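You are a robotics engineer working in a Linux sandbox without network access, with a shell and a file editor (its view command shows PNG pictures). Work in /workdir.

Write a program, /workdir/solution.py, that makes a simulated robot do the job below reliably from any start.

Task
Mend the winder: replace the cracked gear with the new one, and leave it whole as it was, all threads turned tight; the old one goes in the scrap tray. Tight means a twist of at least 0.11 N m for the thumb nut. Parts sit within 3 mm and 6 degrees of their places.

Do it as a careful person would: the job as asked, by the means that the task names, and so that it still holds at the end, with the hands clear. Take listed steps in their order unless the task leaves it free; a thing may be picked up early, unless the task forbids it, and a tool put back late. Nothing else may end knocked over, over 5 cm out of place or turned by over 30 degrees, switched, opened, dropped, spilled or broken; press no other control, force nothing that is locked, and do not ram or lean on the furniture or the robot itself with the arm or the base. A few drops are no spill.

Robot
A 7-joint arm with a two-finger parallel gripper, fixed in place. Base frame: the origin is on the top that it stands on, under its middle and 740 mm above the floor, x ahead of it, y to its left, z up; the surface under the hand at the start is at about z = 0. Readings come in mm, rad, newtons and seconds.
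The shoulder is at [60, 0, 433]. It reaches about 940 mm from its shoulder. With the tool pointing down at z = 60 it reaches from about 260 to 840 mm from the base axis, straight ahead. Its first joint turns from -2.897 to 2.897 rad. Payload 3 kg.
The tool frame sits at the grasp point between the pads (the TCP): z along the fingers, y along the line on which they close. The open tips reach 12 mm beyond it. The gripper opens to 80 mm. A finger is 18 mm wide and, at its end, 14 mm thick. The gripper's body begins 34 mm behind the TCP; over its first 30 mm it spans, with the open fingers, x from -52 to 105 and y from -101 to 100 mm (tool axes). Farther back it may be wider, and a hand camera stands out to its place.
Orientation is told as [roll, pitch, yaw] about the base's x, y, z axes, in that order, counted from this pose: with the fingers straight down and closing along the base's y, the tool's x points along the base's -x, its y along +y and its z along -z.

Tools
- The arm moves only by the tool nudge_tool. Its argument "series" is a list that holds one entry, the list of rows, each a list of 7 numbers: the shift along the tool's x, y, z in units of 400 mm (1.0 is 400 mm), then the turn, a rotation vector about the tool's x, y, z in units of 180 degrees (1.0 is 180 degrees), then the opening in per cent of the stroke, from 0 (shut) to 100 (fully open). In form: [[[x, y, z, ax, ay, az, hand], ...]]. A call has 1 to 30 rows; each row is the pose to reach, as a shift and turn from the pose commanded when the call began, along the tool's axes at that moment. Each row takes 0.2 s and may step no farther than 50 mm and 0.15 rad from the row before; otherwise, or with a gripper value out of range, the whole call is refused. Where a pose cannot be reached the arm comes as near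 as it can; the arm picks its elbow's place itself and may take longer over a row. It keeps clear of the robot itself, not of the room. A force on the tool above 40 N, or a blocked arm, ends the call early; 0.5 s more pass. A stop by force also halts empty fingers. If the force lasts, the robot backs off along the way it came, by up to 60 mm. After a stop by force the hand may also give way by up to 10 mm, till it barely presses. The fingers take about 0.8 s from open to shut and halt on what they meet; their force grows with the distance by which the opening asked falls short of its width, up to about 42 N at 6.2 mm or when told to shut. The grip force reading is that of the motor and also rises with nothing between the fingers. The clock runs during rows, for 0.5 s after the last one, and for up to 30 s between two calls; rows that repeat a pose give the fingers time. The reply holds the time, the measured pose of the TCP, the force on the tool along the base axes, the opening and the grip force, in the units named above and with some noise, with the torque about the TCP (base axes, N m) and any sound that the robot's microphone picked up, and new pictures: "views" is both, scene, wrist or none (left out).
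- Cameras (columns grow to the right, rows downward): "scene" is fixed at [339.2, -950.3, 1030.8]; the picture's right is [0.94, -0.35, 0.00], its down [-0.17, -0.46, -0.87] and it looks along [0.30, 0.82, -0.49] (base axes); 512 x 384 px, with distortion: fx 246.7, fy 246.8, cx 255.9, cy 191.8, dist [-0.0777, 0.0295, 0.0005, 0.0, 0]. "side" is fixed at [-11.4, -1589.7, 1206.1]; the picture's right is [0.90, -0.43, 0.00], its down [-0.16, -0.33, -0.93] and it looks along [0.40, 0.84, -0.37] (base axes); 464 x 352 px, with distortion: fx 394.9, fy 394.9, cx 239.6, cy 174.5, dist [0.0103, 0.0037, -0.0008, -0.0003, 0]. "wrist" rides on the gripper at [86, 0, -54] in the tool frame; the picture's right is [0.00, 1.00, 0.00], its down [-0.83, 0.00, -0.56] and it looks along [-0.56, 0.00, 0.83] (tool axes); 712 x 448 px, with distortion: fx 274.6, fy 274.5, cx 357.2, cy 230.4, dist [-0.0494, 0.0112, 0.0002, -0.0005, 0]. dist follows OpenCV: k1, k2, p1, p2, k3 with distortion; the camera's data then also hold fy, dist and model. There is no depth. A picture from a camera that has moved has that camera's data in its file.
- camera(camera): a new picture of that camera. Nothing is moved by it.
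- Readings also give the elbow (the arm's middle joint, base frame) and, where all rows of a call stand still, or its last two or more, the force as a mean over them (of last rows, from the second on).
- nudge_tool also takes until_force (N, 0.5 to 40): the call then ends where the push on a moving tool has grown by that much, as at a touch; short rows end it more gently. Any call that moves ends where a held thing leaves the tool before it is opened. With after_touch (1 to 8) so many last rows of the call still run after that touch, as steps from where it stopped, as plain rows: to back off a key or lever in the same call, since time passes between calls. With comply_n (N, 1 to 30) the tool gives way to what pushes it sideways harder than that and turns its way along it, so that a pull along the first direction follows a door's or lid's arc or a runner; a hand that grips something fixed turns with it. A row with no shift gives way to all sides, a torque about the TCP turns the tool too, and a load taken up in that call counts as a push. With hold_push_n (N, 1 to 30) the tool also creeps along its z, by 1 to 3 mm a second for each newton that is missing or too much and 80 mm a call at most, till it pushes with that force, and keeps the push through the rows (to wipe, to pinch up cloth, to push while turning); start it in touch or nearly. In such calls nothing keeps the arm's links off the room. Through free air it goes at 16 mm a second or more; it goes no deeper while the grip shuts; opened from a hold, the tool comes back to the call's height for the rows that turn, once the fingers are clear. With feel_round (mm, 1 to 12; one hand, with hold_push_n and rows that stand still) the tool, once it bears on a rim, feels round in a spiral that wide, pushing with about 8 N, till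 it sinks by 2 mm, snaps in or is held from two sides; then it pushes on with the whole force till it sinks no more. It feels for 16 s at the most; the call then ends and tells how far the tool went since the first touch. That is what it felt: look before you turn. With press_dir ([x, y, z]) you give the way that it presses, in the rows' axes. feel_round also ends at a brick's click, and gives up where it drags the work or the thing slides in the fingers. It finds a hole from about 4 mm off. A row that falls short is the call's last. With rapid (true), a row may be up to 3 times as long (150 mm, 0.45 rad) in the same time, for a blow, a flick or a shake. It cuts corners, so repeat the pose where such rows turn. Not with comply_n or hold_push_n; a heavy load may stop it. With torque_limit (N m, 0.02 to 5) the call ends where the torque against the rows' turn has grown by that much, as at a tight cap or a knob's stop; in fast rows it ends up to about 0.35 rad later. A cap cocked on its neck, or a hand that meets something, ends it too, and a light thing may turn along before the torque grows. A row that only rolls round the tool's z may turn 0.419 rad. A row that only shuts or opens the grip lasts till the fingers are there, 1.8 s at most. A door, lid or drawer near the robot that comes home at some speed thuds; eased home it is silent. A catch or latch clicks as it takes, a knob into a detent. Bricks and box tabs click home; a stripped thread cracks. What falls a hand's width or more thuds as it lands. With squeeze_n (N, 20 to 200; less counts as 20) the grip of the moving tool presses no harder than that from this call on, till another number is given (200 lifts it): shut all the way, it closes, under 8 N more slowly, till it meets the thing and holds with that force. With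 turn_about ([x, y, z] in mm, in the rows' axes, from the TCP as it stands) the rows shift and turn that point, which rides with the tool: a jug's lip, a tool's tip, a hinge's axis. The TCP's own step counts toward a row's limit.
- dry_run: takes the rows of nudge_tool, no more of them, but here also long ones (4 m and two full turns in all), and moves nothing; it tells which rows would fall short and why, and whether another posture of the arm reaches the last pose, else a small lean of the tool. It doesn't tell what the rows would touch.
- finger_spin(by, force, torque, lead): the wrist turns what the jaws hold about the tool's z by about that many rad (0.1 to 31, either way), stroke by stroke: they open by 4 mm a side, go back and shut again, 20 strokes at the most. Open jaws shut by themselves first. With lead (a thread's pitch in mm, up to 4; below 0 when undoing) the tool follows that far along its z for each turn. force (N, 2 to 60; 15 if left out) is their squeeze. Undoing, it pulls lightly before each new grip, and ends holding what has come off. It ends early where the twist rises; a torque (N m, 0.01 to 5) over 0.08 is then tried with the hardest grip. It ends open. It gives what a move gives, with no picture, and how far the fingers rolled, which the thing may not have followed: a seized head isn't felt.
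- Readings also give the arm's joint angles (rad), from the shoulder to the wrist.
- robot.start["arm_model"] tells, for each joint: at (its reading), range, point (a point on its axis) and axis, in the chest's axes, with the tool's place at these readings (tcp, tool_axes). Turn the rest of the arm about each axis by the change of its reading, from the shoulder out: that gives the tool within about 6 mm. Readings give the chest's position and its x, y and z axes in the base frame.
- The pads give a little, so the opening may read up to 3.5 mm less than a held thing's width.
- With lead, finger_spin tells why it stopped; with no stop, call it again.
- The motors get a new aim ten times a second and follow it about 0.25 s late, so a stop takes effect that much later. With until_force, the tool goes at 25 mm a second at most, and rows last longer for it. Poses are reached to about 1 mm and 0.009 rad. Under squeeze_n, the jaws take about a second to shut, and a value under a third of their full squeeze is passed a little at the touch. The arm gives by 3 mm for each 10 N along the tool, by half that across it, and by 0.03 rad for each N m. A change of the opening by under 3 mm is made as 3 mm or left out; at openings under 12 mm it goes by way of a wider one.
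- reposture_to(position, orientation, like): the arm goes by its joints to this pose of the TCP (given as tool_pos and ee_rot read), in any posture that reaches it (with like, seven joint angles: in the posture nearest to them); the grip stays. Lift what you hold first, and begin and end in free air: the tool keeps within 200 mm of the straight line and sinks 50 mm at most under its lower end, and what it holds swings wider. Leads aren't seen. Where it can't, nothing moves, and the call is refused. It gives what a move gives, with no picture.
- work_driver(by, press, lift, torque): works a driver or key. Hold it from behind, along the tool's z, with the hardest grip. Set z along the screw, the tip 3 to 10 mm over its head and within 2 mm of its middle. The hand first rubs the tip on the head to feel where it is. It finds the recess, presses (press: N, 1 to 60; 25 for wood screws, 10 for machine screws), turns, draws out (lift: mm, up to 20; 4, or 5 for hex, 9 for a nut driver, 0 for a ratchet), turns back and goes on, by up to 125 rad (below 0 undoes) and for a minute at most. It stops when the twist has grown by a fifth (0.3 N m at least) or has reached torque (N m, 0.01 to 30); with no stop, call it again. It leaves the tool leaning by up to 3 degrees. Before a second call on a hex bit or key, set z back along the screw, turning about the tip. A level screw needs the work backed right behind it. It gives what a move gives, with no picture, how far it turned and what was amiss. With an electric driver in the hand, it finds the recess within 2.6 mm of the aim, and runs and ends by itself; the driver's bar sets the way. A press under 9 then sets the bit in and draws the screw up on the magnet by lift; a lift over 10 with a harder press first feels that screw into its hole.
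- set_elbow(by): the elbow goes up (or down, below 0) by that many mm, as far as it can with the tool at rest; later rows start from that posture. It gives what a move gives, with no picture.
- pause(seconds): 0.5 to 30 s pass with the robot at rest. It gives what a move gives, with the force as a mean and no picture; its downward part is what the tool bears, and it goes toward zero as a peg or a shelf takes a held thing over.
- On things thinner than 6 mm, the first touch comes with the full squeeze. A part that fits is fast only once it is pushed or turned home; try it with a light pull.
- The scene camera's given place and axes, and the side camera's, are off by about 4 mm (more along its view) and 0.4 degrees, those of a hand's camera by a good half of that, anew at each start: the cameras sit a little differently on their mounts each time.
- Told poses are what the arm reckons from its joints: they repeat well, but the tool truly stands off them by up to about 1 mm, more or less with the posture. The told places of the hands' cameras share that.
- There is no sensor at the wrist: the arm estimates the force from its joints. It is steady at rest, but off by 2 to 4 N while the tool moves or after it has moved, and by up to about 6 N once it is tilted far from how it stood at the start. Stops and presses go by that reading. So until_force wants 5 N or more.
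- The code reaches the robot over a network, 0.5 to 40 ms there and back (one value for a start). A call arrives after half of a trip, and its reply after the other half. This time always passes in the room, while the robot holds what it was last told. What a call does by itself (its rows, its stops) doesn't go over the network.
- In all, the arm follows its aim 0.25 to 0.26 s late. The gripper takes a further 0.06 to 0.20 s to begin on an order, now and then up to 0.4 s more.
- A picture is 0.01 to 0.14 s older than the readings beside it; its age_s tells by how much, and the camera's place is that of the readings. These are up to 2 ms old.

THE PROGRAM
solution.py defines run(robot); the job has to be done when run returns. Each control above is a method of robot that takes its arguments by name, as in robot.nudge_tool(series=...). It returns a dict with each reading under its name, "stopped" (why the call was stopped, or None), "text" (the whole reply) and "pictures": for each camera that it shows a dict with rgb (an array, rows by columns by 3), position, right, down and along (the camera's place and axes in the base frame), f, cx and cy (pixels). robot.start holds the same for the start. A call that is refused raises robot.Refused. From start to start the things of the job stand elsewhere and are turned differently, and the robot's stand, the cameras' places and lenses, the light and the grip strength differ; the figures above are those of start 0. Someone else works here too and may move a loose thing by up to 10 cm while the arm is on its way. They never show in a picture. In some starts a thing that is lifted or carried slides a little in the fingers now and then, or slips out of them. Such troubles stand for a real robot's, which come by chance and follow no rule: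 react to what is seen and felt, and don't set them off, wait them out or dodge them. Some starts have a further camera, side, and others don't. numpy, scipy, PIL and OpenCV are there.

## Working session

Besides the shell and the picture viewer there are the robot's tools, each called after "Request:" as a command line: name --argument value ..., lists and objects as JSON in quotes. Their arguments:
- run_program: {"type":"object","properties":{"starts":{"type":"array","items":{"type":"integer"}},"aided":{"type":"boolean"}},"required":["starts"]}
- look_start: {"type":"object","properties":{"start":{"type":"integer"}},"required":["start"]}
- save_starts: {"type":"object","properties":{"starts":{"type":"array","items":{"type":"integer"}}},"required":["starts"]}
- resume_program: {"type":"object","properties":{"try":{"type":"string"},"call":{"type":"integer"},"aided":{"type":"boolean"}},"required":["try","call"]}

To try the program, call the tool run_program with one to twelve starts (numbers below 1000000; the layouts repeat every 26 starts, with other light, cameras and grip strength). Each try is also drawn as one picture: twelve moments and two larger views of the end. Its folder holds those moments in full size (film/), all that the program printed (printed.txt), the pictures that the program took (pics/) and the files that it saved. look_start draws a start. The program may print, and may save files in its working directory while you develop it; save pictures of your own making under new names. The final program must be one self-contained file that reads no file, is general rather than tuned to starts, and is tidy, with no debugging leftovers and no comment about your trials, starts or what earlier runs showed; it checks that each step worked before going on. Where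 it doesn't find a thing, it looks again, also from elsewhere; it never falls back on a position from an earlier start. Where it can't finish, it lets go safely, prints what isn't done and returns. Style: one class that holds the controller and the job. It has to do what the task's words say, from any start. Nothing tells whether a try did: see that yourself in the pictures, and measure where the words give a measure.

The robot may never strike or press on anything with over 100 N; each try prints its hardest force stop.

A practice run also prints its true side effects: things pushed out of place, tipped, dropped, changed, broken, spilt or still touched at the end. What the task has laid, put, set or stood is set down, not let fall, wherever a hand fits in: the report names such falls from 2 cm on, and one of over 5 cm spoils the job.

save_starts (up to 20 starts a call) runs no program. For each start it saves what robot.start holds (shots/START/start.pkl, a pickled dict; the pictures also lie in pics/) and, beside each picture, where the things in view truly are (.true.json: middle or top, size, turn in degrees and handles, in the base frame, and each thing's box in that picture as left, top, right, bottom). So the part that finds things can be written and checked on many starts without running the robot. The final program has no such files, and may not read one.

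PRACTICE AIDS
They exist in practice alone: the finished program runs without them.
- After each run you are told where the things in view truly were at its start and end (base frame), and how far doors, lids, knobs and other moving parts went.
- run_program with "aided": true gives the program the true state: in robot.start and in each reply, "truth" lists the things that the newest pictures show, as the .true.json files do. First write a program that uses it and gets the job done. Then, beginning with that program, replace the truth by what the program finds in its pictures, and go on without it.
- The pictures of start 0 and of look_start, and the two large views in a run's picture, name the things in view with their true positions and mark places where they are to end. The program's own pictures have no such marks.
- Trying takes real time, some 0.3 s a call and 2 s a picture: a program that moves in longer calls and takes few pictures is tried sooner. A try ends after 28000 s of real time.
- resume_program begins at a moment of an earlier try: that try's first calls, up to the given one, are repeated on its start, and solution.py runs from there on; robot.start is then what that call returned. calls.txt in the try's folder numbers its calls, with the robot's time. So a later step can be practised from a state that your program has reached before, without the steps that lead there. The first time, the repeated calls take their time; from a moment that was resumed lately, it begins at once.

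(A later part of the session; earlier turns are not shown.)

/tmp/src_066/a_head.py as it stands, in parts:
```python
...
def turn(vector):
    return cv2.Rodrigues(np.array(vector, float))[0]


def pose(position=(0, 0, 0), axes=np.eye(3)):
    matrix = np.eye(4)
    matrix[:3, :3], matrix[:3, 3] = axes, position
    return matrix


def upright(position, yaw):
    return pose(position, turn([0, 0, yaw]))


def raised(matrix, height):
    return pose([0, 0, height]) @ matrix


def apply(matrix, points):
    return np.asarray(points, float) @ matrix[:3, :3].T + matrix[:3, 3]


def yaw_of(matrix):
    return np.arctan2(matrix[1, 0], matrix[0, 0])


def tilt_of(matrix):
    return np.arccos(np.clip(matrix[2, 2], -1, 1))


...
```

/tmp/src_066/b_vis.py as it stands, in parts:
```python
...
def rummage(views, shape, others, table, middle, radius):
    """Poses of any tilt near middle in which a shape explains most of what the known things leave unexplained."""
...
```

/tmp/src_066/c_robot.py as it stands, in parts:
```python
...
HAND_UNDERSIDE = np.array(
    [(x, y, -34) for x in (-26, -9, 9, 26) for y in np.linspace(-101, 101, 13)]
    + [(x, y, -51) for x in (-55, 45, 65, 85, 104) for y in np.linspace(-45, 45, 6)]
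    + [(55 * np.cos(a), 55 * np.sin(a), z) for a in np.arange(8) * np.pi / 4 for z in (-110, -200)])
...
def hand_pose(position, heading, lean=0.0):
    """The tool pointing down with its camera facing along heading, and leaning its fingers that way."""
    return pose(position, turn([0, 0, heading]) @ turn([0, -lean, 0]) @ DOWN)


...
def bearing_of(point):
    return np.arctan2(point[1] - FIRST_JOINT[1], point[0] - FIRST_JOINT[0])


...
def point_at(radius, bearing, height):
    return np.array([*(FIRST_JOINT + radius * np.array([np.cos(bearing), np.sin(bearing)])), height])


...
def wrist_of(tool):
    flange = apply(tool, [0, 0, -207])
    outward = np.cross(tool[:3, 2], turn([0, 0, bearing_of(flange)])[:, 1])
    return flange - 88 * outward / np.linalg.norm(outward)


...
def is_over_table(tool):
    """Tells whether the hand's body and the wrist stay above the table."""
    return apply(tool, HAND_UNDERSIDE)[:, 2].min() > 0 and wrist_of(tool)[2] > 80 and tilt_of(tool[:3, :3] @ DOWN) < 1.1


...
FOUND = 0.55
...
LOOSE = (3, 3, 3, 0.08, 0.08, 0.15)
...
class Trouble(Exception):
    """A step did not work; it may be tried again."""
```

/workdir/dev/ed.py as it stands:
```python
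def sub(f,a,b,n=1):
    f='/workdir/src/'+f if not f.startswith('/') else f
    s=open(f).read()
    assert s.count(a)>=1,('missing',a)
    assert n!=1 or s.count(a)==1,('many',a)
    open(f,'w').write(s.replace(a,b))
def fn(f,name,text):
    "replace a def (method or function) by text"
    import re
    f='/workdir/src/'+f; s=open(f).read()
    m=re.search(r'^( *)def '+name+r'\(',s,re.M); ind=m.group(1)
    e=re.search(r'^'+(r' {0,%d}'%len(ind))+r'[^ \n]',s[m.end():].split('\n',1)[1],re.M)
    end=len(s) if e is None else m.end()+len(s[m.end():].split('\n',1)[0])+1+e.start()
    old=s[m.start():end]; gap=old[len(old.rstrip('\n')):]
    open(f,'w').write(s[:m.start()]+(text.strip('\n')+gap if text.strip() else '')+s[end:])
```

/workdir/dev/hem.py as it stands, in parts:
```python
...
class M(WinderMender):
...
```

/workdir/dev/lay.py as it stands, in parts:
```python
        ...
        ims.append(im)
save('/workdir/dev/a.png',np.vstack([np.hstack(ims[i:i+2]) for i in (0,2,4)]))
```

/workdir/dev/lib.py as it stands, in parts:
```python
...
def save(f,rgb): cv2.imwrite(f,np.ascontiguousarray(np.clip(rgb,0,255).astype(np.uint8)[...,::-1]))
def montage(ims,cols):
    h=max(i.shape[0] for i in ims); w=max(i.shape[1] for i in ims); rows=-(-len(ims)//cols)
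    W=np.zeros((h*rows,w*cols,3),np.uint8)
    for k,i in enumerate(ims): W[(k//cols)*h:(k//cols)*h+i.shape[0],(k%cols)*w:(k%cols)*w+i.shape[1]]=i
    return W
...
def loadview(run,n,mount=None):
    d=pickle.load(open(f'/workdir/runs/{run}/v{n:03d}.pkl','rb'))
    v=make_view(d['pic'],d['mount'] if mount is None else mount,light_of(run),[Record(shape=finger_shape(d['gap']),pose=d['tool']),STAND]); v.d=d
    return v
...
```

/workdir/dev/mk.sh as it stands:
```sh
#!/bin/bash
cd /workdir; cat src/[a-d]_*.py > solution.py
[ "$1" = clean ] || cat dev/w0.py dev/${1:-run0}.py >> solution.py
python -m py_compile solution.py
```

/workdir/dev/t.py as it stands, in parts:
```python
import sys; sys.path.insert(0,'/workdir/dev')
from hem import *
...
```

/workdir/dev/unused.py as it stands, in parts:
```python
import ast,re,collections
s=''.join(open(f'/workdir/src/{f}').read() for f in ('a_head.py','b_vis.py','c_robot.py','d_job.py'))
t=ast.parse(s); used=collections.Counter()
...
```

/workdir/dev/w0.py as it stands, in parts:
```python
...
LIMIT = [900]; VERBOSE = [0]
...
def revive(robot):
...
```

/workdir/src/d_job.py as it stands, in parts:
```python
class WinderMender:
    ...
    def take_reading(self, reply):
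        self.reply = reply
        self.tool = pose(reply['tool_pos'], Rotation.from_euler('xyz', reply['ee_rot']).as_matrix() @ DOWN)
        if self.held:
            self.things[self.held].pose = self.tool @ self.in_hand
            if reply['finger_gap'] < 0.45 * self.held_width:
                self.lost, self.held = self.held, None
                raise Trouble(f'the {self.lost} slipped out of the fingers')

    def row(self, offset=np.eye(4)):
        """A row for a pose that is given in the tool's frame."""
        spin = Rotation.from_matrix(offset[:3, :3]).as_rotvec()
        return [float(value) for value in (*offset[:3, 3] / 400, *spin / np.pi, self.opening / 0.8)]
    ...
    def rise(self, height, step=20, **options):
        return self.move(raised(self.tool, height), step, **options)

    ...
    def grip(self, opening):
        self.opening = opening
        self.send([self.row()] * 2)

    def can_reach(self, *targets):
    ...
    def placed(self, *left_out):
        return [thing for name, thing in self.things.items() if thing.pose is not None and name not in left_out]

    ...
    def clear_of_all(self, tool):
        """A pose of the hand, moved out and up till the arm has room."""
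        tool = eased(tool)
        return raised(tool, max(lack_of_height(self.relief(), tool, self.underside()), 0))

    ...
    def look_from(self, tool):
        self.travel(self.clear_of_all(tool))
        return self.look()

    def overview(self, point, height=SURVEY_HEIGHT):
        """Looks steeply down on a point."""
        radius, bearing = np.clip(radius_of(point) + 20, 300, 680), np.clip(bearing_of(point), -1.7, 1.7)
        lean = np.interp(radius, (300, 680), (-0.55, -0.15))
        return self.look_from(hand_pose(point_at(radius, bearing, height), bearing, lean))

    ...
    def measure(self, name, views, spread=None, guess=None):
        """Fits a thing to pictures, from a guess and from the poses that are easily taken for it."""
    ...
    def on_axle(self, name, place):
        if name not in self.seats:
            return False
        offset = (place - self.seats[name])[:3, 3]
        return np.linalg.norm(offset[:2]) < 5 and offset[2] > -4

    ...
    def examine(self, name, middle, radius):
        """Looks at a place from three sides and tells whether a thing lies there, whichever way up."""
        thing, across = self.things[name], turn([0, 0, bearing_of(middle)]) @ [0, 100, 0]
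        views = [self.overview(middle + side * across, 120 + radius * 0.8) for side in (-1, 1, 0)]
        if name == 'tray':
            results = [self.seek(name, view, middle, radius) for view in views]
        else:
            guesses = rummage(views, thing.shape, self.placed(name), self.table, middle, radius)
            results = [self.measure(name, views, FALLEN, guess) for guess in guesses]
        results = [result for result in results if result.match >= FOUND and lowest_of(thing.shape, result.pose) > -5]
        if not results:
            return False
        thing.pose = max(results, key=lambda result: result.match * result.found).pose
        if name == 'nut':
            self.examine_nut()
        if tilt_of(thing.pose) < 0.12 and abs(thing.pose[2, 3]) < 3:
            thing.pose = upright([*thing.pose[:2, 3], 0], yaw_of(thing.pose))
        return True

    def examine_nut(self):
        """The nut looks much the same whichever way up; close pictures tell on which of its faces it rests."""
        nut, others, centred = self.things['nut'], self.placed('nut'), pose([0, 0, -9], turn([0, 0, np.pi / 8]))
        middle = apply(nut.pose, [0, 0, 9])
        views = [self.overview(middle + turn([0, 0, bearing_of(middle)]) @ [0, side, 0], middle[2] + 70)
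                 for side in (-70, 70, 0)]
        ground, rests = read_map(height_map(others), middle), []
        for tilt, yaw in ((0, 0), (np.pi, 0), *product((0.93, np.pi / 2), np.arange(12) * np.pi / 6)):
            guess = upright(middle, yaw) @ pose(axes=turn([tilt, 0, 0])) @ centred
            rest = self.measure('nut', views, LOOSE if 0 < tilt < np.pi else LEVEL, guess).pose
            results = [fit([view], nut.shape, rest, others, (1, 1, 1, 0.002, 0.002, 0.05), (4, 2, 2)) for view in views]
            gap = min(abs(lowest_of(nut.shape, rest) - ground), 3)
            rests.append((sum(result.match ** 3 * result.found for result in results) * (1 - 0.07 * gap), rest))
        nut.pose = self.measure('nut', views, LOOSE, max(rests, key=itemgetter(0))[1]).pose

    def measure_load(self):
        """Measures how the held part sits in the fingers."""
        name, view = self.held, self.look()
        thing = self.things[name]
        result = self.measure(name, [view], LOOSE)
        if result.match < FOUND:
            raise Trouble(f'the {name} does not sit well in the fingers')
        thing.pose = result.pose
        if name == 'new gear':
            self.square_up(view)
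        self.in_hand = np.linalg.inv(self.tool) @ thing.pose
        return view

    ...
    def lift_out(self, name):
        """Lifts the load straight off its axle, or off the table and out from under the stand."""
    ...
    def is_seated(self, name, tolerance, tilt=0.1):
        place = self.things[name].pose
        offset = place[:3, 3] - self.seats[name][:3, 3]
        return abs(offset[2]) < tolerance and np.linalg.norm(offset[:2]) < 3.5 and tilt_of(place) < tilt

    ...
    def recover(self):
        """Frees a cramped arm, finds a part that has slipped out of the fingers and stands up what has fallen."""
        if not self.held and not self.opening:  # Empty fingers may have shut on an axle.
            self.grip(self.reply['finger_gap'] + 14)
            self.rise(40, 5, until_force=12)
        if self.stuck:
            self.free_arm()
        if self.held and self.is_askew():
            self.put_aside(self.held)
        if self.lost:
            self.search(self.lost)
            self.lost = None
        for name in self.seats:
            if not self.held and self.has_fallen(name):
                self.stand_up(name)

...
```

```bash
cd /workdir && cat > /tmp/e.py <<'EOF'
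import sys; sys.path.insert(0,'/workdir/dev')
from ed import *
F='d_job.py'
sub(F,'''                raise Trouble(f'the {self.lost} slipped out of the fingers')
''','''                raise Trouble(f'the {self.lost} slipped out of the fingers')
            if reply['finger_gap'] < self.held_width - 7:
                self.held_width = reply['finger_gap']
                raise Trouble(f'the {self.held} has slid in the fingers')
''')
sub(F,'''            guesses = rummage(views, thing.shape, self.placed(name), self.table, middle, radius)
''','''            guesses = rummage(views, thing.shape, self.placed(name), self.table, middle, radius)
            if np.linalg.norm((self.seats[name][:3, 3] - middle)[:2]) < radius:
                guesses.append(upright(self.seats[name][:3, 3], yaw_of(thing.pose)))
''')
sub(F,'''        views = [self.overview(middle + turn([0, 0, bearing_of(middle)]) @ [0, side, 0], middle[2] + 70)
                 for side in (-70, 70, 0)]
''','''        bearing = bearing_of(middle)
        views = [self.overview(middle + turn([0, 0, bearing]) @ [0, side, 0], middle[2] + 70) for side in (-70, 70, 0)]
        hovers = [self.clear_of_all(hand_pose(middle + [0, 0, 55], bearing + swing))
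                  for swing in (0, 1, -1, 0.5, -0.5, 1.5, 2)]
        views += [self.look_from(tool) for tool in sorted(hovers, key=itemgetter((2, 3)))[:2]]
''')
sub(F,'''        """Frees a cramped arm, finds a part that has slipped out of the fingers and stands up what has fallen."""
        if not self.held and not self.opening:  # Empty fingers may have shut on an axle.
            self.grip(self.reply['finger_gap'] + 14)
            self.rise(40, 5, until_force=12)
''','''        """Sees to the load and a cramped arm, finds a part that has slipped out and stands up what has fallen."""
        if self.held:
            self.measure_load()
            if self.on_axle(self.held, self.things[self.held].pose):
                self.lift_out(self.held)
        elif not self.opening:  # Empty fingers may have shut on an axle.
            self.grip(self.reply['finger_gap'] + 14)
            self.rise(40, 5, until_force=12)
''')
EOF
python /tmp/e.py && awk 'length>120' src/*.py; grep -n "def measure_load" -A14 src/d_job.py | head -3; cat dev/x2.py
```

```text
321:    def measure_load(self):
322-        """Measures how the held part sits in the fingers."""
323-        name, view = self.held, self.look()


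ATTEMPTS = 14
class Dropper(Dev):
    drops = {}
    def align(self, name):
        self.arm = True
        try: return super().align(name)
        finally: self.arm = False
    arm = False
    def travel0(self, t): super().travel(t)
    def travel(self, target):
        name = self.held
        if self.arm and name and self.drops.get(name):
            kind = self.drops[name].pop(0)
            path = paced(self.route(target), 18)
            d = np.array([np.linalg.norm(from_polar(p)[:2, 3] - target[:2, 3]) for p in path])
            want = self.rng.uniform(20, 60) if name != 'bobbin' else 130; k = int(np.argmax(d < want))
            if kind:
                t = to_polar(self.tool); t[3:5] = 0, -kind; t[5] = self.rng.uniform(-1, 1); t[0] = np.clip(t[0], 380, 520); t = from_polar(t)
                t = raised(t, max(lack_of_height(self.relief(), t, self.underside()), 0))
                self.travel0(t); path = [to_polar(t)] * (k + 2)
            else:
                self.follow([from_polar(p) for p in path[:max(k - 2, 1)]])
            self.held = None; self.opening = self.things[name].width + 16
            self.follow([from_polar(p) for p in path[max(k - 2, 1):k + 1]] or [self.tool]); self.send([self.row()] * 3)
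            self.things[name].pose = self.tool @ self.in_hand; self.lost = name
            self.log('DROP', name, kind, show(self.things[name].pose), 'd', round(want), [x for x in self.reply['text'].split('\n') if 'thud' in x])
            raise Trouble('dropped')
        super().travel(target)
def run(robot):
    LIMIT[0] = 2500
    m, first = revive(robot); m.__class__ = Dropper
    m.rng = np.random.default_rng(int(os.getcwd().split('start')[-1]))
    m.drops = {'nut': [0, 0, 0]}
    steps = m.steps()[first:]
    m.tighten_nut = lambda: None
    m.save = lambda k: None
    m.attempt(*steps[0][1:])
    m.withdraw(); m.log('LEFT', m.drops)
```

```bash
cd /workdir && cat > /tmp/e.py <<'EOF'
import sys; sys.path.insert(0,'/workdir/dev')
from ed import *
F='d_job.py'
sub(F,'''            self.measure_load()
            if self.on_axle(self.held, self.things[self.held].pose):
                self.lift_out(self.held)
        elif not self.opening:''','''            with suppress(Trouble):
                self.measure_load()
        if self.held and self.is_seated(self.held, self.things[self.held].entry, np.pi):
            self.lift_out(self.held)
        if not self.held and not self.opening:''')
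EOF
python /tmp/e.py && bash dev/mk.sh x3 && sed -n '/def recover/,/def withdraw/p' src/d_job.py
```

```text
    def recover(self):
        """Sees to the load and a cramped arm, finds a part that has slipped out and stands up what has fallen."""
        if self.held:
            with suppress(Trouble):
                self.measure_load()
        if self.held and self.is_seated(self.held, self.things[self.held].entry, np.pi):
            self.lift_out(self.held)
        if not self.held and not self.opening:  # Empty fingers may have shut on an axle.
            self.grip(self.reply['finger_gap'] + 14)
            self.rise(40, 5, until_force=12)
        if self.stuck:
            self.free_arm()
        if self.held and self.is_askew():
            self.put_aside(self.held)
        if self.lost:
            self.search(self.lost)
            self.lost = None
        for name in self.seats:
            if not self.held and self.has_fallen(name):
                self.stand_up(name)

    def withdraw(self):
```

Request:
run_program --starts '[470,476,477,478,481,482,483,484,485,486,487,488]'

```text
start 470: the program ran to its end; ended at 412 s after 259 calls; force stops 0; side effects: none; picture: runs/069_start470/film.png
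truly, at the start (base frame, mm): new gear middle [865.0, -208.0, 22.0], turned -8.0 degrees; bobbin middle [534.0, -260.0, 77.0], turned 0.0 degrees; crank middle [637.0, -260.0, 78.0], turned 0.0 degrees; thumb nut middle [615.0, -260.0, 76.0], turned 0.0 degrees; cracked gear middle [615.0, -260.0, 43.0], turned 0.0 degrees; scrap tray top [140.0, -340.0, 4.0], turned 0.0 degrees; leaflet middle [396.0, 43.0, 133.0], turned -1.0 degrees
truly, at the end (base frame, mm): new gear middle [865.0, -208.0, 22.0], turned -8.0 degrees; bobbin middle [340.0, -322.0, 56.0], turned -20.0 degrees; crank middle [464.0, -387.0, 23.0], turned -11.0 degrees; thumb nut middle [532.0, -386.0, 9.0], turned -23.0 degrees; cracked gear middle [620.0, -410.0, 22.0], turned -19.0 degrees; scrap tray top [166.0, -354.0, 4.0], turned 1.0 degrees
Trouble: the nut slipped out of the fingers.
Trouble: the cracked gear has slid in the fingers.
Trouble: the cracked gear does not sit well in the fingers.
Trouble: the cracked gear does not sit well in the fingers.
Trouble: the cracked gear does not sit well in the fingers.
Trouble: the cracked gear does not sit well in the fingers.
Trouble: the cracked gear does not sit well in the fingers.
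Trouble: the cracked gear does not sit well in the fingers.
Trouble: the cracked gear does not sit well in the fingers.
LEFT ['scrap the old gear', 'fit the new gear', 'fit the bobbin', 'fit the crank', 'screw the nut on']

start 476: the program ran to its end; ended at 512 s after 306 calls; force stops 0; side effects: none; picture: runs/069_start476/film.png
truly, at the start (base frame, mm): new gear middle [170.0, -174.0, 22.0], turned 160.0 degrees; bobbin middle [358.0, 160.0, 77.0], turned -135.0 degrees; crank middle [285.0, 87.0, 78.0], turned -135.0 degrees; thumb nut middle [300.0, 103.0, 76.0], turned -135.0 degrees; cracked gear middle [300.0, 103.0, 43.0], turned -135.0 degrees; scrap tray top [580.0, 495.0, 4.0], turned -135.0 degrees
truly, at the end (base frame, mm): new gear middle [170.0, -174.0, 22.0], turned 160.0 degrees; bobbin middle [515.0, 291.0, 56.0], turned -133.0 degrees; crank middle [420.0, 357.0, 23.0], turned -22.0 degrees; thumb nut middle [419.0, -140.0, 9.0], turned -112.0 degrees; cracked gear middle [355.0, -76.0, 22.0], turned -157.0 degrees; scrap tray top [580.0, 495.0, 4.0], turned -135.0 degrees; weaving cone middle [340.0, -353.0, 75.0], turned -135.0 degrees; leaflet middle [651.0, 109.0, 133.0], turned -135.0 degrees; weaving cone middle [241.0, -396.0, 75.0], turned -135.0 degrees
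Trouble: the nut slipped out of the fingers.
Trouble: the bobbin slipped out of the fingers.
Trouble: the cracked gear does not sit well in the fingers.
Trouble: the cracked gear does not sit well in the fingers.
Trouble: the cracked gear does not sit well in the fingers.
Trouble: the cracked gear does not sit well in the fingers.
Trouble: the cracked gear does not sit well in the fingers.
Trouble: the cracked gear does not sit well in the fingers.
Trouble: the cracked gear does not sit well in the fingers.
Trouble: the cracked gear does not sit well in the fingers.
LEFT ['scrap the old gear', 'fit the new gear', 'fit the bobbin', 'fit the crank', 'screw the nut on']

start 477: the program ran to its end; ended at 979 s after 627 calls; force stops 0; side effects: none; picture: runs/069_start477/film.png
truly, at the start (base frame, mm): new gear middle [745.0, 391.0, 22.0], turned 45.0 degrees; bobbin middle [420.0, 123.0, 77.0], turned 45.0 degrees; crank middle [493.0, 196.0, 78.0], turned 45.0 degrees; thumb nut middle [477.0, 180.0, 76.0], turned 45.0 degrees; cracked gear middle [477.0, 180.0, 43.0], turned 45.0 degrees; scrap tray top [198.0, -212.0, 4.0], turned 45.0 degrees; leaflet middle [258.0, 334.0, 133.0], turned 60.0 degrees
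truly, at the end (base frame, mm): new gear middle [477.0, 181.0, 43.0], turned 43.0 degrees; bobbin middle [420.0, 123.0, 77.0], turned 126.0 degrees; crank middle [495.0, 197.0, 77.0], turned 43.0 degrees; thumb nut middle [477.0, 180.0, 81.0], turned 113.0 degrees; cracked gear middle [196.0, -211.0, 26.0], turned -45.0 degrees; scrap tray top [197.0, -213.0, 4.0], turned 45.0 degrees; leaflet middle [258.0, 334.0, 133.0], turned 60.0 degrees
Trouble: the crank slipped out of the fingers.
Trouble: the bobbin slipped out of the fingers.
Trouble: the new gear slipped out of the fingers.
Trouble: the bobbin slipped out of the fingers.
Trouble: the crank does not sit right.
Trouble: the nut slipped out of the fingers.
Trouble: the crank slipped out of the fingers.
LEFT []

start 478: the program ran to its end; ended at 823 s after 520 calls; force stops 0; side effects: none; picture: runs/069_start478/film.png
truly, at the start (base frame, mm): new gear middle [776.0, -344.0, 22.0], turned -44.0 degrees; bobbin middle [434.0, -260.0, 77.0], turned 0.0 degrees; crank middle [537.0, -260.0, 78.0], turned 0.0 degrees; thumb nut middle [515.0, -260.0, 76.0], turned 0.0 degrees; cracked gear middle [515.0, -260.0, 43.0], turned 0.0 degrees; scrap tray top [40.0, -340.0, 4.0], turned 0.0 degrees; leaflet middle [501.0, -9.0, 133.0], turned 1.0 degrees; weaving cone middle [810.0, 90.0, 75.0], turned 0.0 degrees
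truly, at the end (base frame, mm): new gear middle [515.0, -260.0, 43.0], turned -90.0 degrees; bobbin middle [434.0, -260.0, 77.0], turned 79.0 degrees; crank middle [539.0, -260.0, 77.0], turned 0.0 degrees; thumb nut middle [515.0, -260.0, 81.0], turned -68.0 degrees; cracked gear middle [39.0, -341.0, 26.0], turned -140.0 degrees; scrap tray top [40.0, -340.0, 4.0], turned 0.0 degrees; leaflet middle [501.0, -9.0, 133.0], turned 1.0 degrees
Trouble: the crank slipped out of the fingers.
Trouble: the bobbin slipped out of the fingers.
Trouble: the cracked gear slipped out of the fingers.
Trouble: the bobbin slipped out of the fingers.
Trouble: the crank slipped out of the fingers.
LEFT []

start 481: the program ran to its end; ended at 1179 s after 740 calls; force stops 0; side effects: yw bobbin on the floor; picture: runs/069_start481/film.png
truly, at the start (base frame, mm): new gear middle [773.0, 285.0, 22.0], turned -46.0 degrees; bobbin middle [455.0, 158.0, 77.0], turned 45.0 degrees; crank middle [528.0, 231.0, 78.0], turned 45.0 degrees; thumb nut middle [513.0, 216.0, 76.0], turned 45.0 degrees; cracked gear middle [513.0, 216.0, 43.0], turned 45.0 degrees; scrap tray top [233.0, -177.0, 4.0], turned 45.0 degrees; leaflet middle [332.0, 364.0, 133.0], turned 36.0 degrees
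truly, at the end (base frame, mm): new gear middle [512.0, 216.0, 43.0], turned -135.0 degrees; bobbin middle [866.0, 224.0, -708.0], turned 1.0 degrees; crank middle [482.0, 4.0, 23.0], turned -90.0 degrees; cracked gear middle [232.0, -177.0, 26.0], turned -31.0 degrees; scrap tray top [233.0, -177.0, 4.0], turned 45.0 degrees
Trouble: the crank slipped out of the fingers.
Trouble: the cracked gear slipped out of the fingers.
Trouble: the new gear slipped out of the fingers.
Trouble: the bobbin slipped out of the fingers.
Trouble: the bobbin was not found.
Trouble: the bobbin was not found.
Trouble: the bobbin was not found.
Trouble: the bobbin was not found.
Trouble: the bobbin was not found.
Trouble: the bobbin was not found.
Trouble: the bobbin was not found.
LEFT ['fit the bobbin', 'fit the crank', 'screw the nut on']

start 482: the program ran to its end; ended at 537 s after 342 calls; force stops 0; side effects: none; picture: runs/069_start482/film.png
truly, at the start (base frame, mm): new gear middle [826.0, -259.0, 22.0], turned 43.0 degrees; bobbin middle [434.0, -260.0, 77.0], turned 0.0 degrees; crank middle [537.0, -260.0, 78.0], turned 0.0 degrees; thumb nut middle [515.0, -260.0, 76.0], turned 0.0 degrees; cracked gear middle [515.0, -260.0, 43.0], turned 0.0 degrees; scrap tray top [40.0, -340.0, 4.0], turned 0.0 degrees; leaflet middle [402.0, -54.0, 133.0], turned -1.0 degrees; scrap tray middle [40.0, -340.0, 11.0], turned 0.0 degrees
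truly, at the end (base frame, mm): new gear middle [515.0, -260.0, 43.0], turned -1.0 degrees; bobbin middle [434.0, -260.0, 77.0], turned 4.0 degrees; crank middle [539.0, -260.0, 77.0], turned -1.0 degrees; thumb nut middle [515.0, -260.0, 81.0], turned -113.0 degrees; cracked gear middle [39.0, -340.0, 26.0], turned -94.0 degrees; scrap tray top [40.0, -340.0, 4.0], turned 0.0 degrees; leaflet middle [402.0, -54.0, 133.0], turned -1.0 degrees
Trouble: the cracked gear slipped out of the fingers.
LEFT []

start 483: the program ran to its end; ended at 1197 s after 757 calls; force stops 0; side effects: yw bobbin on the floor; picture: runs/069_start483/film.png
truly, at the start (base frame, mm): new gear middle [831.0, -240.0, 22.0], turned -81.0 degrees; bobbin middle [534.0, -160.0, 77.0], turned 0.0 degrees; crank middle [637.0, -160.0, 78.0], turned 0.0 degrees; cracked gear middle [615.0, -160.0, 43.0], turned 0.0 degrees; scrap tray top [140.0, -240.0, 4.0], turned 0.0 degrees; scrap tray middle [140.0, -240.0, 11.0], turned 0.0 degrees
truly, at the end (base frame, mm): new gear middle [615.0, -160.0, 43.0], turned -91.0 degrees; bobbin middle [959.0, -178.0, -708.0], turned 136.0 degrees; crank middle [434.0, -302.0, 23.0], turned -52.0 degrees; thumb nut middle [491.0, -339.0, 9.0], turned -95.0 degrees; cracked gear middle [139.0, -238.0, 26.0], turned -54.0 degrees; scrap tray top [140.0, -240.0, 4.0], turned 0.0 degrees; scrap tray middle [140.0, -240.0, 11.0], turned 0.0 degrees
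Trouble: the nut slipped out of the fingers.
Trouble: the crank slipped out of the fingers.
Trouble: the bobbin slipped out of the fingers.
Trouble: the cracked gear slipped out of the fingers.
Trouble: the bobbin slipped out of the fingers.
Trouble: the bobbin was not found.
Trouble: the bobbin was not found.
Trouble: the bobbin was not found.
Trouble: the bobbin was not found.
Trouble: the bobbin was not found.
Trouble: the bobbin was not found.
Trouble: the bobbin was not found.
LEFT ['fit the bobbin', 'fit the crank', 'screw the nut on']

start 484: the program ran to its end; ended at 344 s after 223 calls; force stops 0; side effects: none; picture: runs/069_start484/film.png
truly, at the start (base frame, mm): new gear middle [827.0, -294.0, 22.0], turned -86.0 degrees; bobbin middle [484.0, -260.0, 77.0], turned 0.0 degrees; crank middle [587.0, -260.0, 78.0], turned 0.0 degrees; thumb nut middle [565.0, -260.0, 76.0], turned 0.0 degrees; cracked gear middle [565.0, -260.0, 43.0], turned 0.0 degrees; scrap tray top [90.0, -340.0, 4.0], turned 0.0 degrees; leaflet middle [510.0, 3.0, 133.0], turned 1.0 degrees
truly, at the end (base frame, mm): new gear middle [827.0, -294.0, 22.0], turned -86.0 degrees; bobbin middle [396.0, -388.0, 56.0], turned -24.0 degrees; crank middle [605.0, -404.0, 23.0], turned 0.0 degrees; thumb nut middle [484.0, -387.0, 9.0], turned -22.0 degrees; cracked gear middle [285.0, -261.0, 22.0], turned -20.0 degrees; scrap tray top [90.0, -340.0, 4.0], turned 0.0 degrees; scrap tray middle [90.0, -340.0, 11.0], turned 0.0 degrees; leaflet middle [510.0, 3.0, 133.0], turned 1.0 degrees
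Trouble: the cracked gear does not sit well in the fingers.
Trouble: the cracked gear does not sit well in the fingers.
Trouble: the cracked gear does not sit well in the fingers.
Trouble: the cracked gear does not sit well in the fingers.
Trouble: the cracked gear does not sit well in the fingers.
Trouble: the cracked gear does not sit well in the fingers.
Trouble: the cracked gear does not sit well in the fingers.
Trouble: the cracked gear does not sit well in the fingers.
LEFT ['scrap the old gear', 'fit the new gear', 'fit the bobbin', 'fit the crank', 'screw the nut on']

start 485: the program ran to its end; ended at 724 s after 458 calls; force stops 0; side effects: none; picture: runs/069_start485/film.png
truly, at the start (base frame, mm): new gear middle [308.0, 784.0, 22.0], turned 113.0 degrees; bobbin middle [210.0, 484.0, 77.0], turned 90.0 degrees; crank middle [210.0, 586.0, 78.0], turned 90.0 degrees; cracked gear middle [210.0, 565.0, 43.0], turned 90.0 degrees; scrap tray top [290.0, 90.0, 4.0], turned 90.0 degrees; scrap tray middle [290.0, 90.0, 11.0], turned 90.0 degrees
truly, at the end (base frame, mm): new gear middle [211.0, 565.0, 43.0], turned 90.0 degrees; bobbin middle [210.0, 484.0, 77.0], turned 89.0 degrees; crank middle [210.0, 589.0, 77.0], turned 90.0 degrees; thumb nut middle [210.0, 565.0, 81.0], turned 112.0 degrees; cracked gear middle [289.0, 89.0, 26.0], turned 54.0 degrees; scrap tray top [290.0, 90.0, 4.0], turned 90.0 degrees; leaflet middle [-49.0, 426.0, 133.0], turned 106.0 degrees
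Trouble: the nut slipped out of the fingers.
Trouble: the crank slipped out of the fingers.
Trouble: the bobbin slipped out of the fingers.
Trouble: the cracked gear slipped out of the fingers.
LEFT []

start 486: the program ran to its end; ended at 443 s after 753 calls; force stops 0; side effects: none; picture: runs/069_start486/film.png
truly, at the start (base frame, mm): new gear middle [852.0, -232.0, 22.0], turned 106.0 degrees; bobbin middle [534.0, -160.0, 77.0], turned 0.0 degrees; crank middle [637.0, -160.0, 78.0], turned 0.0 degrees; thumb nut middle [615.0, -160.0, 76.0], turned 0.0 degrees; cracked gear middle [615.0, -160.0, 43.0], turned 0.0 degrees; scrap tray top [140.0, -240.0, 4.0], turned 0.0 degrees; leaflet middle [386.0, 154.0, 133.0], turned -1.0 degrees
truly, at the end (base frame, mm): new gear middle [905.0, -266.0, 22.0], turned 109.0 degrees; bobbin middle [540.0, -28.0, 56.0], turned 0.0 degrees; crank middle [524.0, -284.0, 23.0], turned -45.0 degrees; thumb nut middle [691.0, -28.0, 9.0], turned 23.0 degrees; cracked gear middle [138.0, -242.0, 26.0], turned -67.0 degrees; scrap tray top [140.0, -240.0, 4.0], turned 0.0 degrees
Trouble: the bobbin slipped out of the fingers.
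Trouble: the new gear is out of reach.
Trouble: the new gear is out of reach.
Trouble: the new gear is out of reach.
Trouble: the new gear is out of reach.
Trouble: the new gear is out of reach.
Trouble: the new gear is out of reach.
Trouble: the new gear is out of reach.
Trouble: the new gear is out of reach.
LEFT ['fit the new gear', 'fit the bobbin', 'fit the crank', 'screw the nut on']

start 487: the program ran to its end; ended at 455 s after 295 calls; force stops 0; side effects: none; picture: runs/069_start487/film.png
truly, at the start (base frame, mm): new gear middle [802.0, -201.0, 22.0], turned 24.0 degrees; bobbin middle [484.0, -260.0, 77.0], turned 0.0 degrees; crank middle [587.0, -260.0, 78.0], turned 0.0 degrees; thumb nut middle [565.0, -260.0, 76.0], turned 0.0 degrees; cracked gear middle [565.0, -260.0, 43.0], turned 0.0 degrees; scrap tray top [90.0, -340.0, 4.0], turned 0.0 degrees; leaflet middle [482.0, -14.0, 133.0], turned 2.0 degrees; scrap tray middle [90.0, -340.0, 11.0], turned 0.0 degrees
truly, at the end (base frame, mm): new gear middle [802.0, -201.0, 22.0], turned 24.0 degrees; bobbin middle [396.0, -387.0, 56.0], turned -26.0 degrees; crank middle [572.0, -411.0, 23.0], turned -23.0 degrees; thumb nut middle [484.0, -387.0, 9.0], turned -113.0 degrees; cracked gear middle [285.0, -259.0, 22.0], turned -21.0 degrees; scrap tray top [90.0, -340.0, 4.0], turned 0.0 degrees; scrap tray middle [90.0, -340.0, 11.0], turned 0.0 degrees; leaflet middle [482.0, -14.0, 133.0], turned 2.0 degrees
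Trouble: the nut slipped out of the fingers.
Trouble: the bobbin slipped out of the fingers.
Trouble: the cracked gear does not sit well in the fingers.
Trouble: the cracked gear does not sit well in the fingers.
Trouble: the cracked gear does not sit well in the fingers.
Trouble: the cracked gear does not sit well in the fingers.
Trouble: the cracked gear does not sit well in the fingers.
Trouble: the cracked gear does not sit well in the fingers.
Trouble: the cracked gear does not sit well in the fingers.
Trouble: the cracked gear does not sit well in the fingers.
LEFT ['scrap the old gear', 'fit the new gear', 'fit the bobbin', 'fit the crank', 'screw the nut on']

start 488: the program ran to its end; ended at 847 s after 544 calls; force stops 0; side effects: yw bobbin on the floor; picture: runs/069_start488/film.png
truly, at the start (base frame, mm): new gear middle [221.0, 752.0, 22.0], turned -36.0 degrees; bobbin middle [210.0, 384.0, 77.0], turned 90.0 degrees; crank middle [210.0, 486.0, 78.0], turned 90.0 degrees; cracked gear middle [210.0, 465.0, 43.0], turned 90.0 degrees; scrap tray top [290.0, -10.0, 4.0], turned 90.0 degrees; scrap tray middle [290.0, -10.0, 11.0], turned 90.0 degrees
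truly, at the end (base frame, mm): new gear middle [210.0, 465.0, 43.0], turned 7.0 degrees; bobbin middle [865.0, 444.0, -708.0], turned -22.0 degrees; crank middle [348.0, 533.0, 23.0], turned 68.0 degrees; cracked gear middle [291.0, -11.0, 26.0], turned 23.0 degrees; scrap tray top [290.0, -10.0, 4.0], turned 90.0 degrees
Trouble: the cracked gear slipped out of the fingers.
Trouble: the arm did not get through.
Trouble: the arm did not get there.
Trouble: the bobbin slipped out of the fingers.
Trouble: the bobbin was not found.
Trouble: the bobbin was not found.
Trouble: the bobbin was not found.
Trouble: the bobbin was not found.
Trouble: the bobbin was not found.
LEFT ['fit the bobbin', 'fit the crank', 'screw the nut on']
```

```bash
cd /workdir && n=0; for d in runs/0*; do grep -q "Slipper\|Dropper" $d/solution.py 2>/dev/null && continue; [ -f $d/printed.txt ] || continue; c=$(tail -1 $d/calls.txt | cut -d' ' -f1); [ "${c:-0}" -gt 250 ] 2>/dev/null || continue; n=$((n+1)); s=$(grep -o "the .* slipped" $d/printed.txt | sed 's/the //; s/ slipped//' | tr '\n' ','); [ -n "$s" ] && echo "$(basename $d) $s $(tail -1 $d/printed.txt | cut -c1-50)"; done; echo total $n
for s in 470 476 484 487; do echo "## $s"; sed -n '/DROP cracked/,$p' runs/069_start$s/log.txt | grep -v travel | head -9 | cut -c1-170; done
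```

```text
022_start0 {name},crank, <run_path>.Trouble: the crank slipped out of the f
032_start20 new gear, LEFT ['fit the new gear', 'fit the bobbin', 'fit t
043_start135 new gear,nut, LEFT []
043_start136 crank,nut, LEFT []
047_start204 cracked gear, LEFT ['fit the new gear', 'fit the bobbin', 'fit t
048_start223 bobbin, LEFT []
048_start234 crank, LEFT []
048_start254 crank,crank, LEFT []
052_start306 nut, LEFT []
052_start317 bobbin,cracked gear, LEFT []
052_start322 nut, LEFT []
053_start341 bobbin, LEFT []
053_start360 crank, LEFT []
053_start362 bobbin, LEFT []
063_start392 crank, LEFT []
063_start394 bobbin,bobbin, LEFT []
064_start417 bobbin, The winder is mended.
064_start423 crank, Not done: take the crank off, take the bobbin off,
total 95
## 470
[213 t356] DROP cracked gear (615.9,-262.0,38.0 y2.7 t0.1) row 6 d 0
[215 t361] TROUBLE the cracked gear has slid in the fingers
[216 t361]   measure cracked gear v216 0.19 (614.3,-262.5,82.5 y0.7 t4.1) moved [-1.57  0.    0.06] 
[221 t372]   measure cracked gear v221 0.21 (136.9,-340.6,32.6 y-39.2 t1.6) moved [-1.46  0.26 -3.87] 
[221 t372] TROUBLE the cracked gear does not sit well in the fingers
[222 t373]   measure cracked gear v222 0.26 (138.9,-341.1,28.7 y-38.2 t2.7) moved [ 0.56 -0.22 -7.74] 
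[226 t376]   measure cracked gear v226 0.18 (136.9,-341.4,35.9 y-45.6 t2.9) moved [-0.84  0.08 -0.67] 
[226 t376] TROUBLE the cracked gear does not sit well in the fingers
[227 t377]   measure cracked gear v227 0.23 (135.4,-341.1,34.7 y-40.8 t2.3) moved [-2.39  0.42 -1.85] 
## 476
[254 t445] DROP cracked gear (300.7,102.9,33.2 y-134.5 t0.1) row 4 d 0
[261 t459]   measure cracked gear v261 0.23 (581.1,494.9,36.8 y-113.0 t3.1) moved [ 0.16 -0.29  0.4 ] 
[261 t459] TROUBLE the cracked gear does not sit well in the fingers
[262 t460]   measure cracked gear v262 0.23 (581.1,494.9,36.8 y-113.0 t3.3) moved [ 0.18 -0.4   0.44] 
[266 t463]   measure cracked gear v266 0.23 (580.4,494.9,37.2 y-113.0 t2.7) moved [ 0.15 -0.89  0.87] 
[266 t463] TROUBLE the cracked gear does not sit well in the fingers
[267 t464]   measure cracked gear v267 0.24 (580.4,494.8,37.2 y-113.1 t2.8) moved [ 0.18 -0.88  0.87] 
[271 t467]   measure cracked gear v271 0.23 (581.2,495.4,36.6 y-113.2 t2.9) moved [ 0.31 -0.64  0.04] 
[271 t467] TROUBLE the cracked gear does not sit well in the fingers
## 484
[174 t286] DROP cracked gear (564.3,-259.8,32.4 y1.9 t0.1) row 4 d 0
[181 t301]   measure cracked gear v181 0.28 (86.5,-339.4,34.0 y-67.9 t1.7) moved [-0.36 -0.27 -0.52] 
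[181 t301] TROUBLE the cracked gear does not sit well in the fingers
[182 t302]   measure cracked gear v182 0.28 (86.3,-339.3,34.1 y-68.1 t1.7) moved [-0.5  -0.11 -0.43] 
[186 t305]   measure cracked gear v186 0.27 (86.5,-340.7,34.1 y-67.9 t1.8) moved [-0.5  -0.51 -0.49] 
[186 t305] TROUBLE the cracked gear does not sit well in the fingers
[187 t306]   measure cracked gear v187 0.26 (86.4,-340.6,34.0 y-68.1 t1.6) moved [-0.56 -0.44 -0.62] 
[191 t309]   measure cracked gear v191 0.31 (86.7,-339.9,35.2 y-67.8 t4.2) moved [-0.55 -0.9  -0.14] 
[191 t309] TROUBLE the cracked gear does not sit well in the fingers
## 487
[246 t401] DROP cracked gear (564.6,-261.5,36.0 y0.3 t0.1) row 5 d 1
[253 t415]   measure cracked gear v253 0.27 (90.3,-340.1,37.0 y-67.1 t4.3) moved [1.14 0.51 2.76] 
[253 t415] TROUBLE the cracked gear does not sit well in the fingers
[254 t416]   measure cracked gear v254 0.32 (89.7,-340.9,35.5 y-67.6 t6.1) moved [ 0.62 -0.25  1.2 ] 
[258 t419]   measure cracked gear v258 0.28 (89.7,-339.6,36.9 y-66.9 t4.4) moved [0.95 0.67 2.82] 
[258 t419] TROUBLE the cracked gear does not sit well in the fingers
[259 t420]   measure cracked gear v259 0.25 (89.9,-339.3,34.1 y-66.4 t1.3) moved [1.19 0.97 0.06] 
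[263 t423]   measure cracked gear v263 0.25 (90.8,-338.8,35.0 y-66.4 t1.5) moved [1.42 1.09 0.28] 
[263 t423] TROUBLE the cracked gear does not sit well in the fingers
```

```bash
cd /workdir && cat > dev/t.py <<'EOF'
import sys; sys.path.insert(0,'/workdir/dev')
from hem import *
ims=[]
for run,ns in (('069_start470',(216,221)),('069_start476',(261,)),('069_start484',(181,)),('069_start487',(253,))):
  for n in ns:
    m=M(run+'/state4.pkl'); v=loadview(run,n); m.held='cracked gear'
    for k,p in v.d['poses'].items(): m.things[k].pose=p
    th=m.things['cracked gear']; out=[]
    for drop in (0,7,14,21,28,35):
        r=m.measure('cracked gear',[v],LOOSE,raised(th.pose,-drop)); out.append((drop,round(r.match,2),round(r.pose[2,3]-th.pose[2,3],1),round(np.degrees(tilt_of(r.pose)),1)))
    print(run,n,v.d['gap'],str(out).replace('np.float64',''))
    ims.append(np.clip(v.rgb,0,255).astype(np.uint8)[::1,100:612])
save('/workdir/dev/a.png',montage(ims,3))
EOF
python dev/t.py
```

```text
069_start470 216 15.7 [(0, (0.19), (0.1), (4.1)), (7, (0.23), (-0.2), (11.0)), (14, (0.81), (-22.2), (0.5)), (21, (0.8), (-22.2), (0.5)), (28, (0.8), (-22.2), (0.5)), (35, (0.8), (-22.2), (0.5))]
069_start470 221 15.7 [(0, (0.21), (-3.9), (1.6)), (7, (0.21), (-6.1), (1.2)), (14, (0.8), (-22.0), (0.6)), (21, (0.8), (-22.0), (0.6)), (28, (0.74), (-22.4), (0.1)), (35, (0.8), (-22.0), (0.6))]
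069_start476 261 28.4 [(0, (0.23), (0.4), (3.1)), (7, (0.91), (-14.1), (0.6)), (14, (0.91), (-14.1), (0.6)), (21, (0.91), (-14.1), (0.6)), (28, (0.91), (-14.1), (0.6)), (35, (0.31), (-16.0), (3.2))]
069_start484 181 27.8 [(0, (0.28), (-0.5), (1.7)), (7, (0.85), (-14.3), (1.4)), (14, (0.86), (-14.3), (1.4)), (21, (0.86), (-14.3), (1.4)), (28, (0.86), (-14.3), (1.4)), (35, (0.37), (-17.2), (6.1))]
069_start487 253 28.2 [(0, (0.27), (2.8), (4.3)), (7, (0.86), (-17.0), (0.3)), (14, (0.86), (-17.0), (0.3)), (21, (0.86), (-17.0), (0.3)), (28, (0.86), (-17.0), (0.3)), (35, (0.86), (-17.0), (0.3))]
```

View /workdir/dev/a.png

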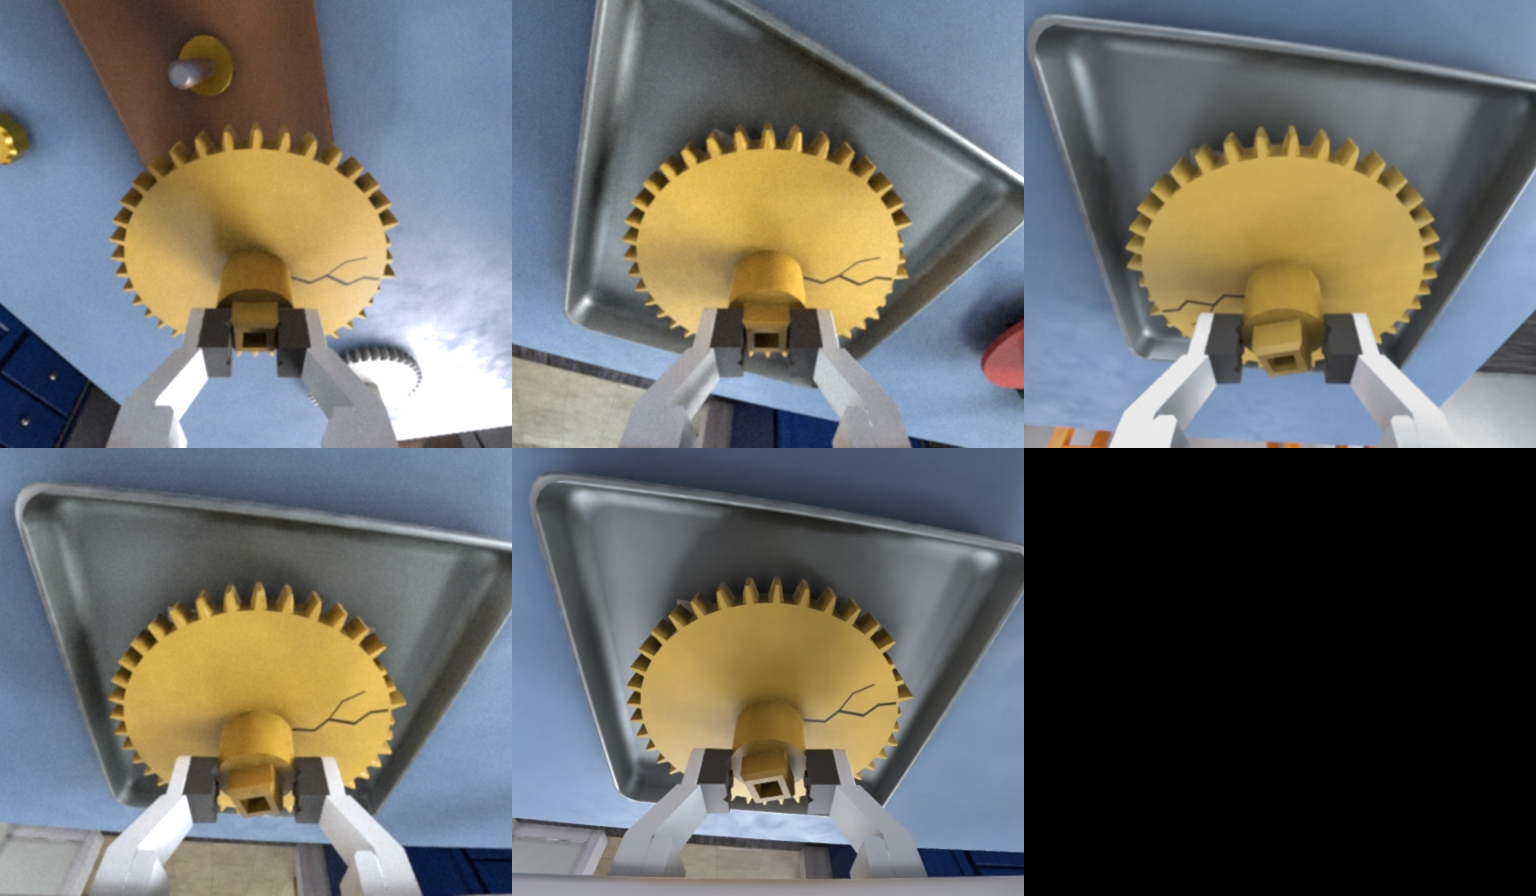

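```bash
cd /workdir && cat > /tmp/e.py <<'EOF'
import sys; sys.path.insert(0,'/workdir/dev')
from ed import *
F='d_job.py'
sub(F,'''        result = self.measure(name, [view], LOOSE)
        if result.match < FOUND:
            raise Trouble(f'the {name} does not sit well in the fingers')
''','''        results = (self.measure(name, [view], LOOSE, raised(thing.pose, -slide)) for slide in (0, 12, 24))
        result = next((result for result in results if result.match >= FOUND), None)
        if result is None:
            raise Trouble(f'the {name} does not sit well in the fingers')
''')
EOF
python /tmp/e.py; sed -n '/step 5 done/,$p' runs/069_start486/log.txt | cut -c1-170 | head -16
cat > dev/x1.py <<'EOF'
def run(robot):
    LIMIT[0] = 5000
    m, first = revive(robot)
    m.overview(np.array([880., -250, 0]), 200)
    b = -0.3
    for lean in (0.35, 0.5, 0.6, 0.7, 0.8):
        for flip in (0, 1):
            best = None
            for R in range(820, 864, 3):
                t = hand_pose(point_at(R, b, 24 + 8 * lean), b + np.pi * flip, lean * (1 - 2 * flip))
                if m.can_reach(raised(t, 45), raised(t, -6)): best = R, np.linalg.norm(wrist_of(raised(t, -6)) - point_at(0, 0, 433)), apply(t, HAND_UNDERSIDE)[:, 2].min()
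                else: break
            print(lean, flip, best, is_over_table(raised(t, -6)))
EOF
bash dev/mk.sh x1; grep "step 5 done" runs/069_start486/log.txt
```

```text
[207 t341] === step 5 done
   cpu 2.4 mount [ 3.48 -1.3   1.7 ]
[210 t347]   travel [680.    -0.29 200.    -0.     0.15   0.  ] q [-0.24  0.76 -0.06  1.51  0.04  1.02 -0.03]
[212 t348]   measure new gear v212 0.77 (852.2,-232.9,0.3 y-1.7 t0.1) moved [-2.37  3.64  0.23] 
[216 t354]   travel [795.72  -0.33  72.1   -0.16  -0.31  -0.46] q [-0.13  1.24 -0.25  1.16  0.09  0.46  0.53]
[217 t354]   measure new gear v217 0.04 (850.8,-233.8,0.6 y0.7 t0.1) moved [-1.38 -0.84  0.33] 
[220 t359]   travel [680.    -0.41 224.     0.     0.15   0.  ] q [-0.32  0.73 -0.11  1.51  0.09  1.06 -0.05]
[223 t362]   travel [680.    -0.17 224.     0.     0.15   0.  ] q [-0.14  0.72 -0.03  1.51  0.03  1.05 -0.02]
[226 t365]   travel [680.    -0.29 224.     0.     0.15   0.  ] q [-0.22  0.73 -0.08  1.51  0.05  1.06 -0.02]
[227 t366]   examine new gear v227 True best 0.79 [ 852.21 -232.94    0.3 ] 130 (904.8,-267.1,0.0 y108.7 t0.0)  cpu 8.7
[229 t376]   travel [680.    -0.31 200.     0.     0.15   0.  ] q [-0.24  0.77 -0.08  1.51  0.06  1.02 -0.04]
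[231 t378]   measure new gear v231 0.16 (904.3,-270.4,-0.0 y110.9 t0.0) moved [-0.46 -3.3  -0.  ] 
[234 t381]   travel [680.    -0.42 224.     0.     0.15   0.  ] q [-0.32  0.73 -0.12  1.52  0.09  1.05 -0.05]
[237 t384]   travel [680.    -0.19 224.     0.     0.15   0.  ] q [-0.16  0.72 -0.04  1.51  0.04  1.05 -0.02]
[240 t386]   travel [680.    -0.31 224.     0.     0.15   0.  ] q [-0.24  0.73 -0.08  1.51  0.06  1.06 -0.03]
[241 t387]   examine new gear v241 True best 0.77 [ 904.77 -267.09    0.  ] 130 (905.1,-267.1,0.0 y0.7 t0.0)  cpu 9.9
[207 t341] === step 5 done
```

Request:
resume_program --try "069_start486" --call 207

```text
start 486: the program ran to its end; ended at 349 s after 83 calls; force stops 0; side effects: none; picture: runs/070_start486/film.png
truly, at the start (base frame, mm): new gear middle [852.0, -232.0, 22.0], turned 106.0 degrees; bobbin middle [534.0, -160.0, 77.0], turned 0.0 degrees; crank middle [637.0, -160.0, 78.0], turned 0.0 degrees; thumb nut middle [615.0, -160.0, 76.0], turned 0.0 degrees; cracked gear middle [615.0, -160.0, 43.0], turned 0.0 degrees; scrap tray top [140.0, -240.0, 4.0], turned 0.0 degrees; leaflet middle [386.0, 154.0, 133.0], turned -1.0 degrees
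truly, at the end (base frame, mm): new gear middle [852.0, -232.0, 22.0], turned 106.0 degrees; bobbin middle [540.0, -28.0, 56.0], turned 0.0 degrees; crank middle [524.0, -284.0, 23.0], turned -45.0 degrees; thumb nut middle [691.0, -28.0, 9.0], turned 23.0 degrees; cracked gear middle [138.0, -242.0, 26.0], turned -67.0 degrees; scrap tray top [140.0, -240.0, 4.0], turned 0.0 degrees
revived /workdir/runs/069_start486/state5.pkl
0.35 0 (829, np.float64(719.4244850369058), np.float64(39.04663637984938)) True
0.35 1 (829, np.float64(719.4244850369058), np.float64(49.82332924296915)) True
0.5 0 (844, np.float64(720.643437806943), np.float64(22.8964546415719)) True
0.5 1 (844, np.float64(720.643437806943), np.float64(45.3727431005634)) True
0.6 0 (850, np.float64(720.96658511568), np.float64(12.169299127309912)) True
0.6 1 (850, np.float64(720.96658511568), np.float64(39.83678032366665)) True
0.7 0 None False
0.7 1 (853, np.float64(721.2975824538811), np.float64(33.17497875343591)) True
0.8 0 None False
0.8 1 (850, np.float64(719.1067384170334), np.float64(26.47745717723168)) True
```

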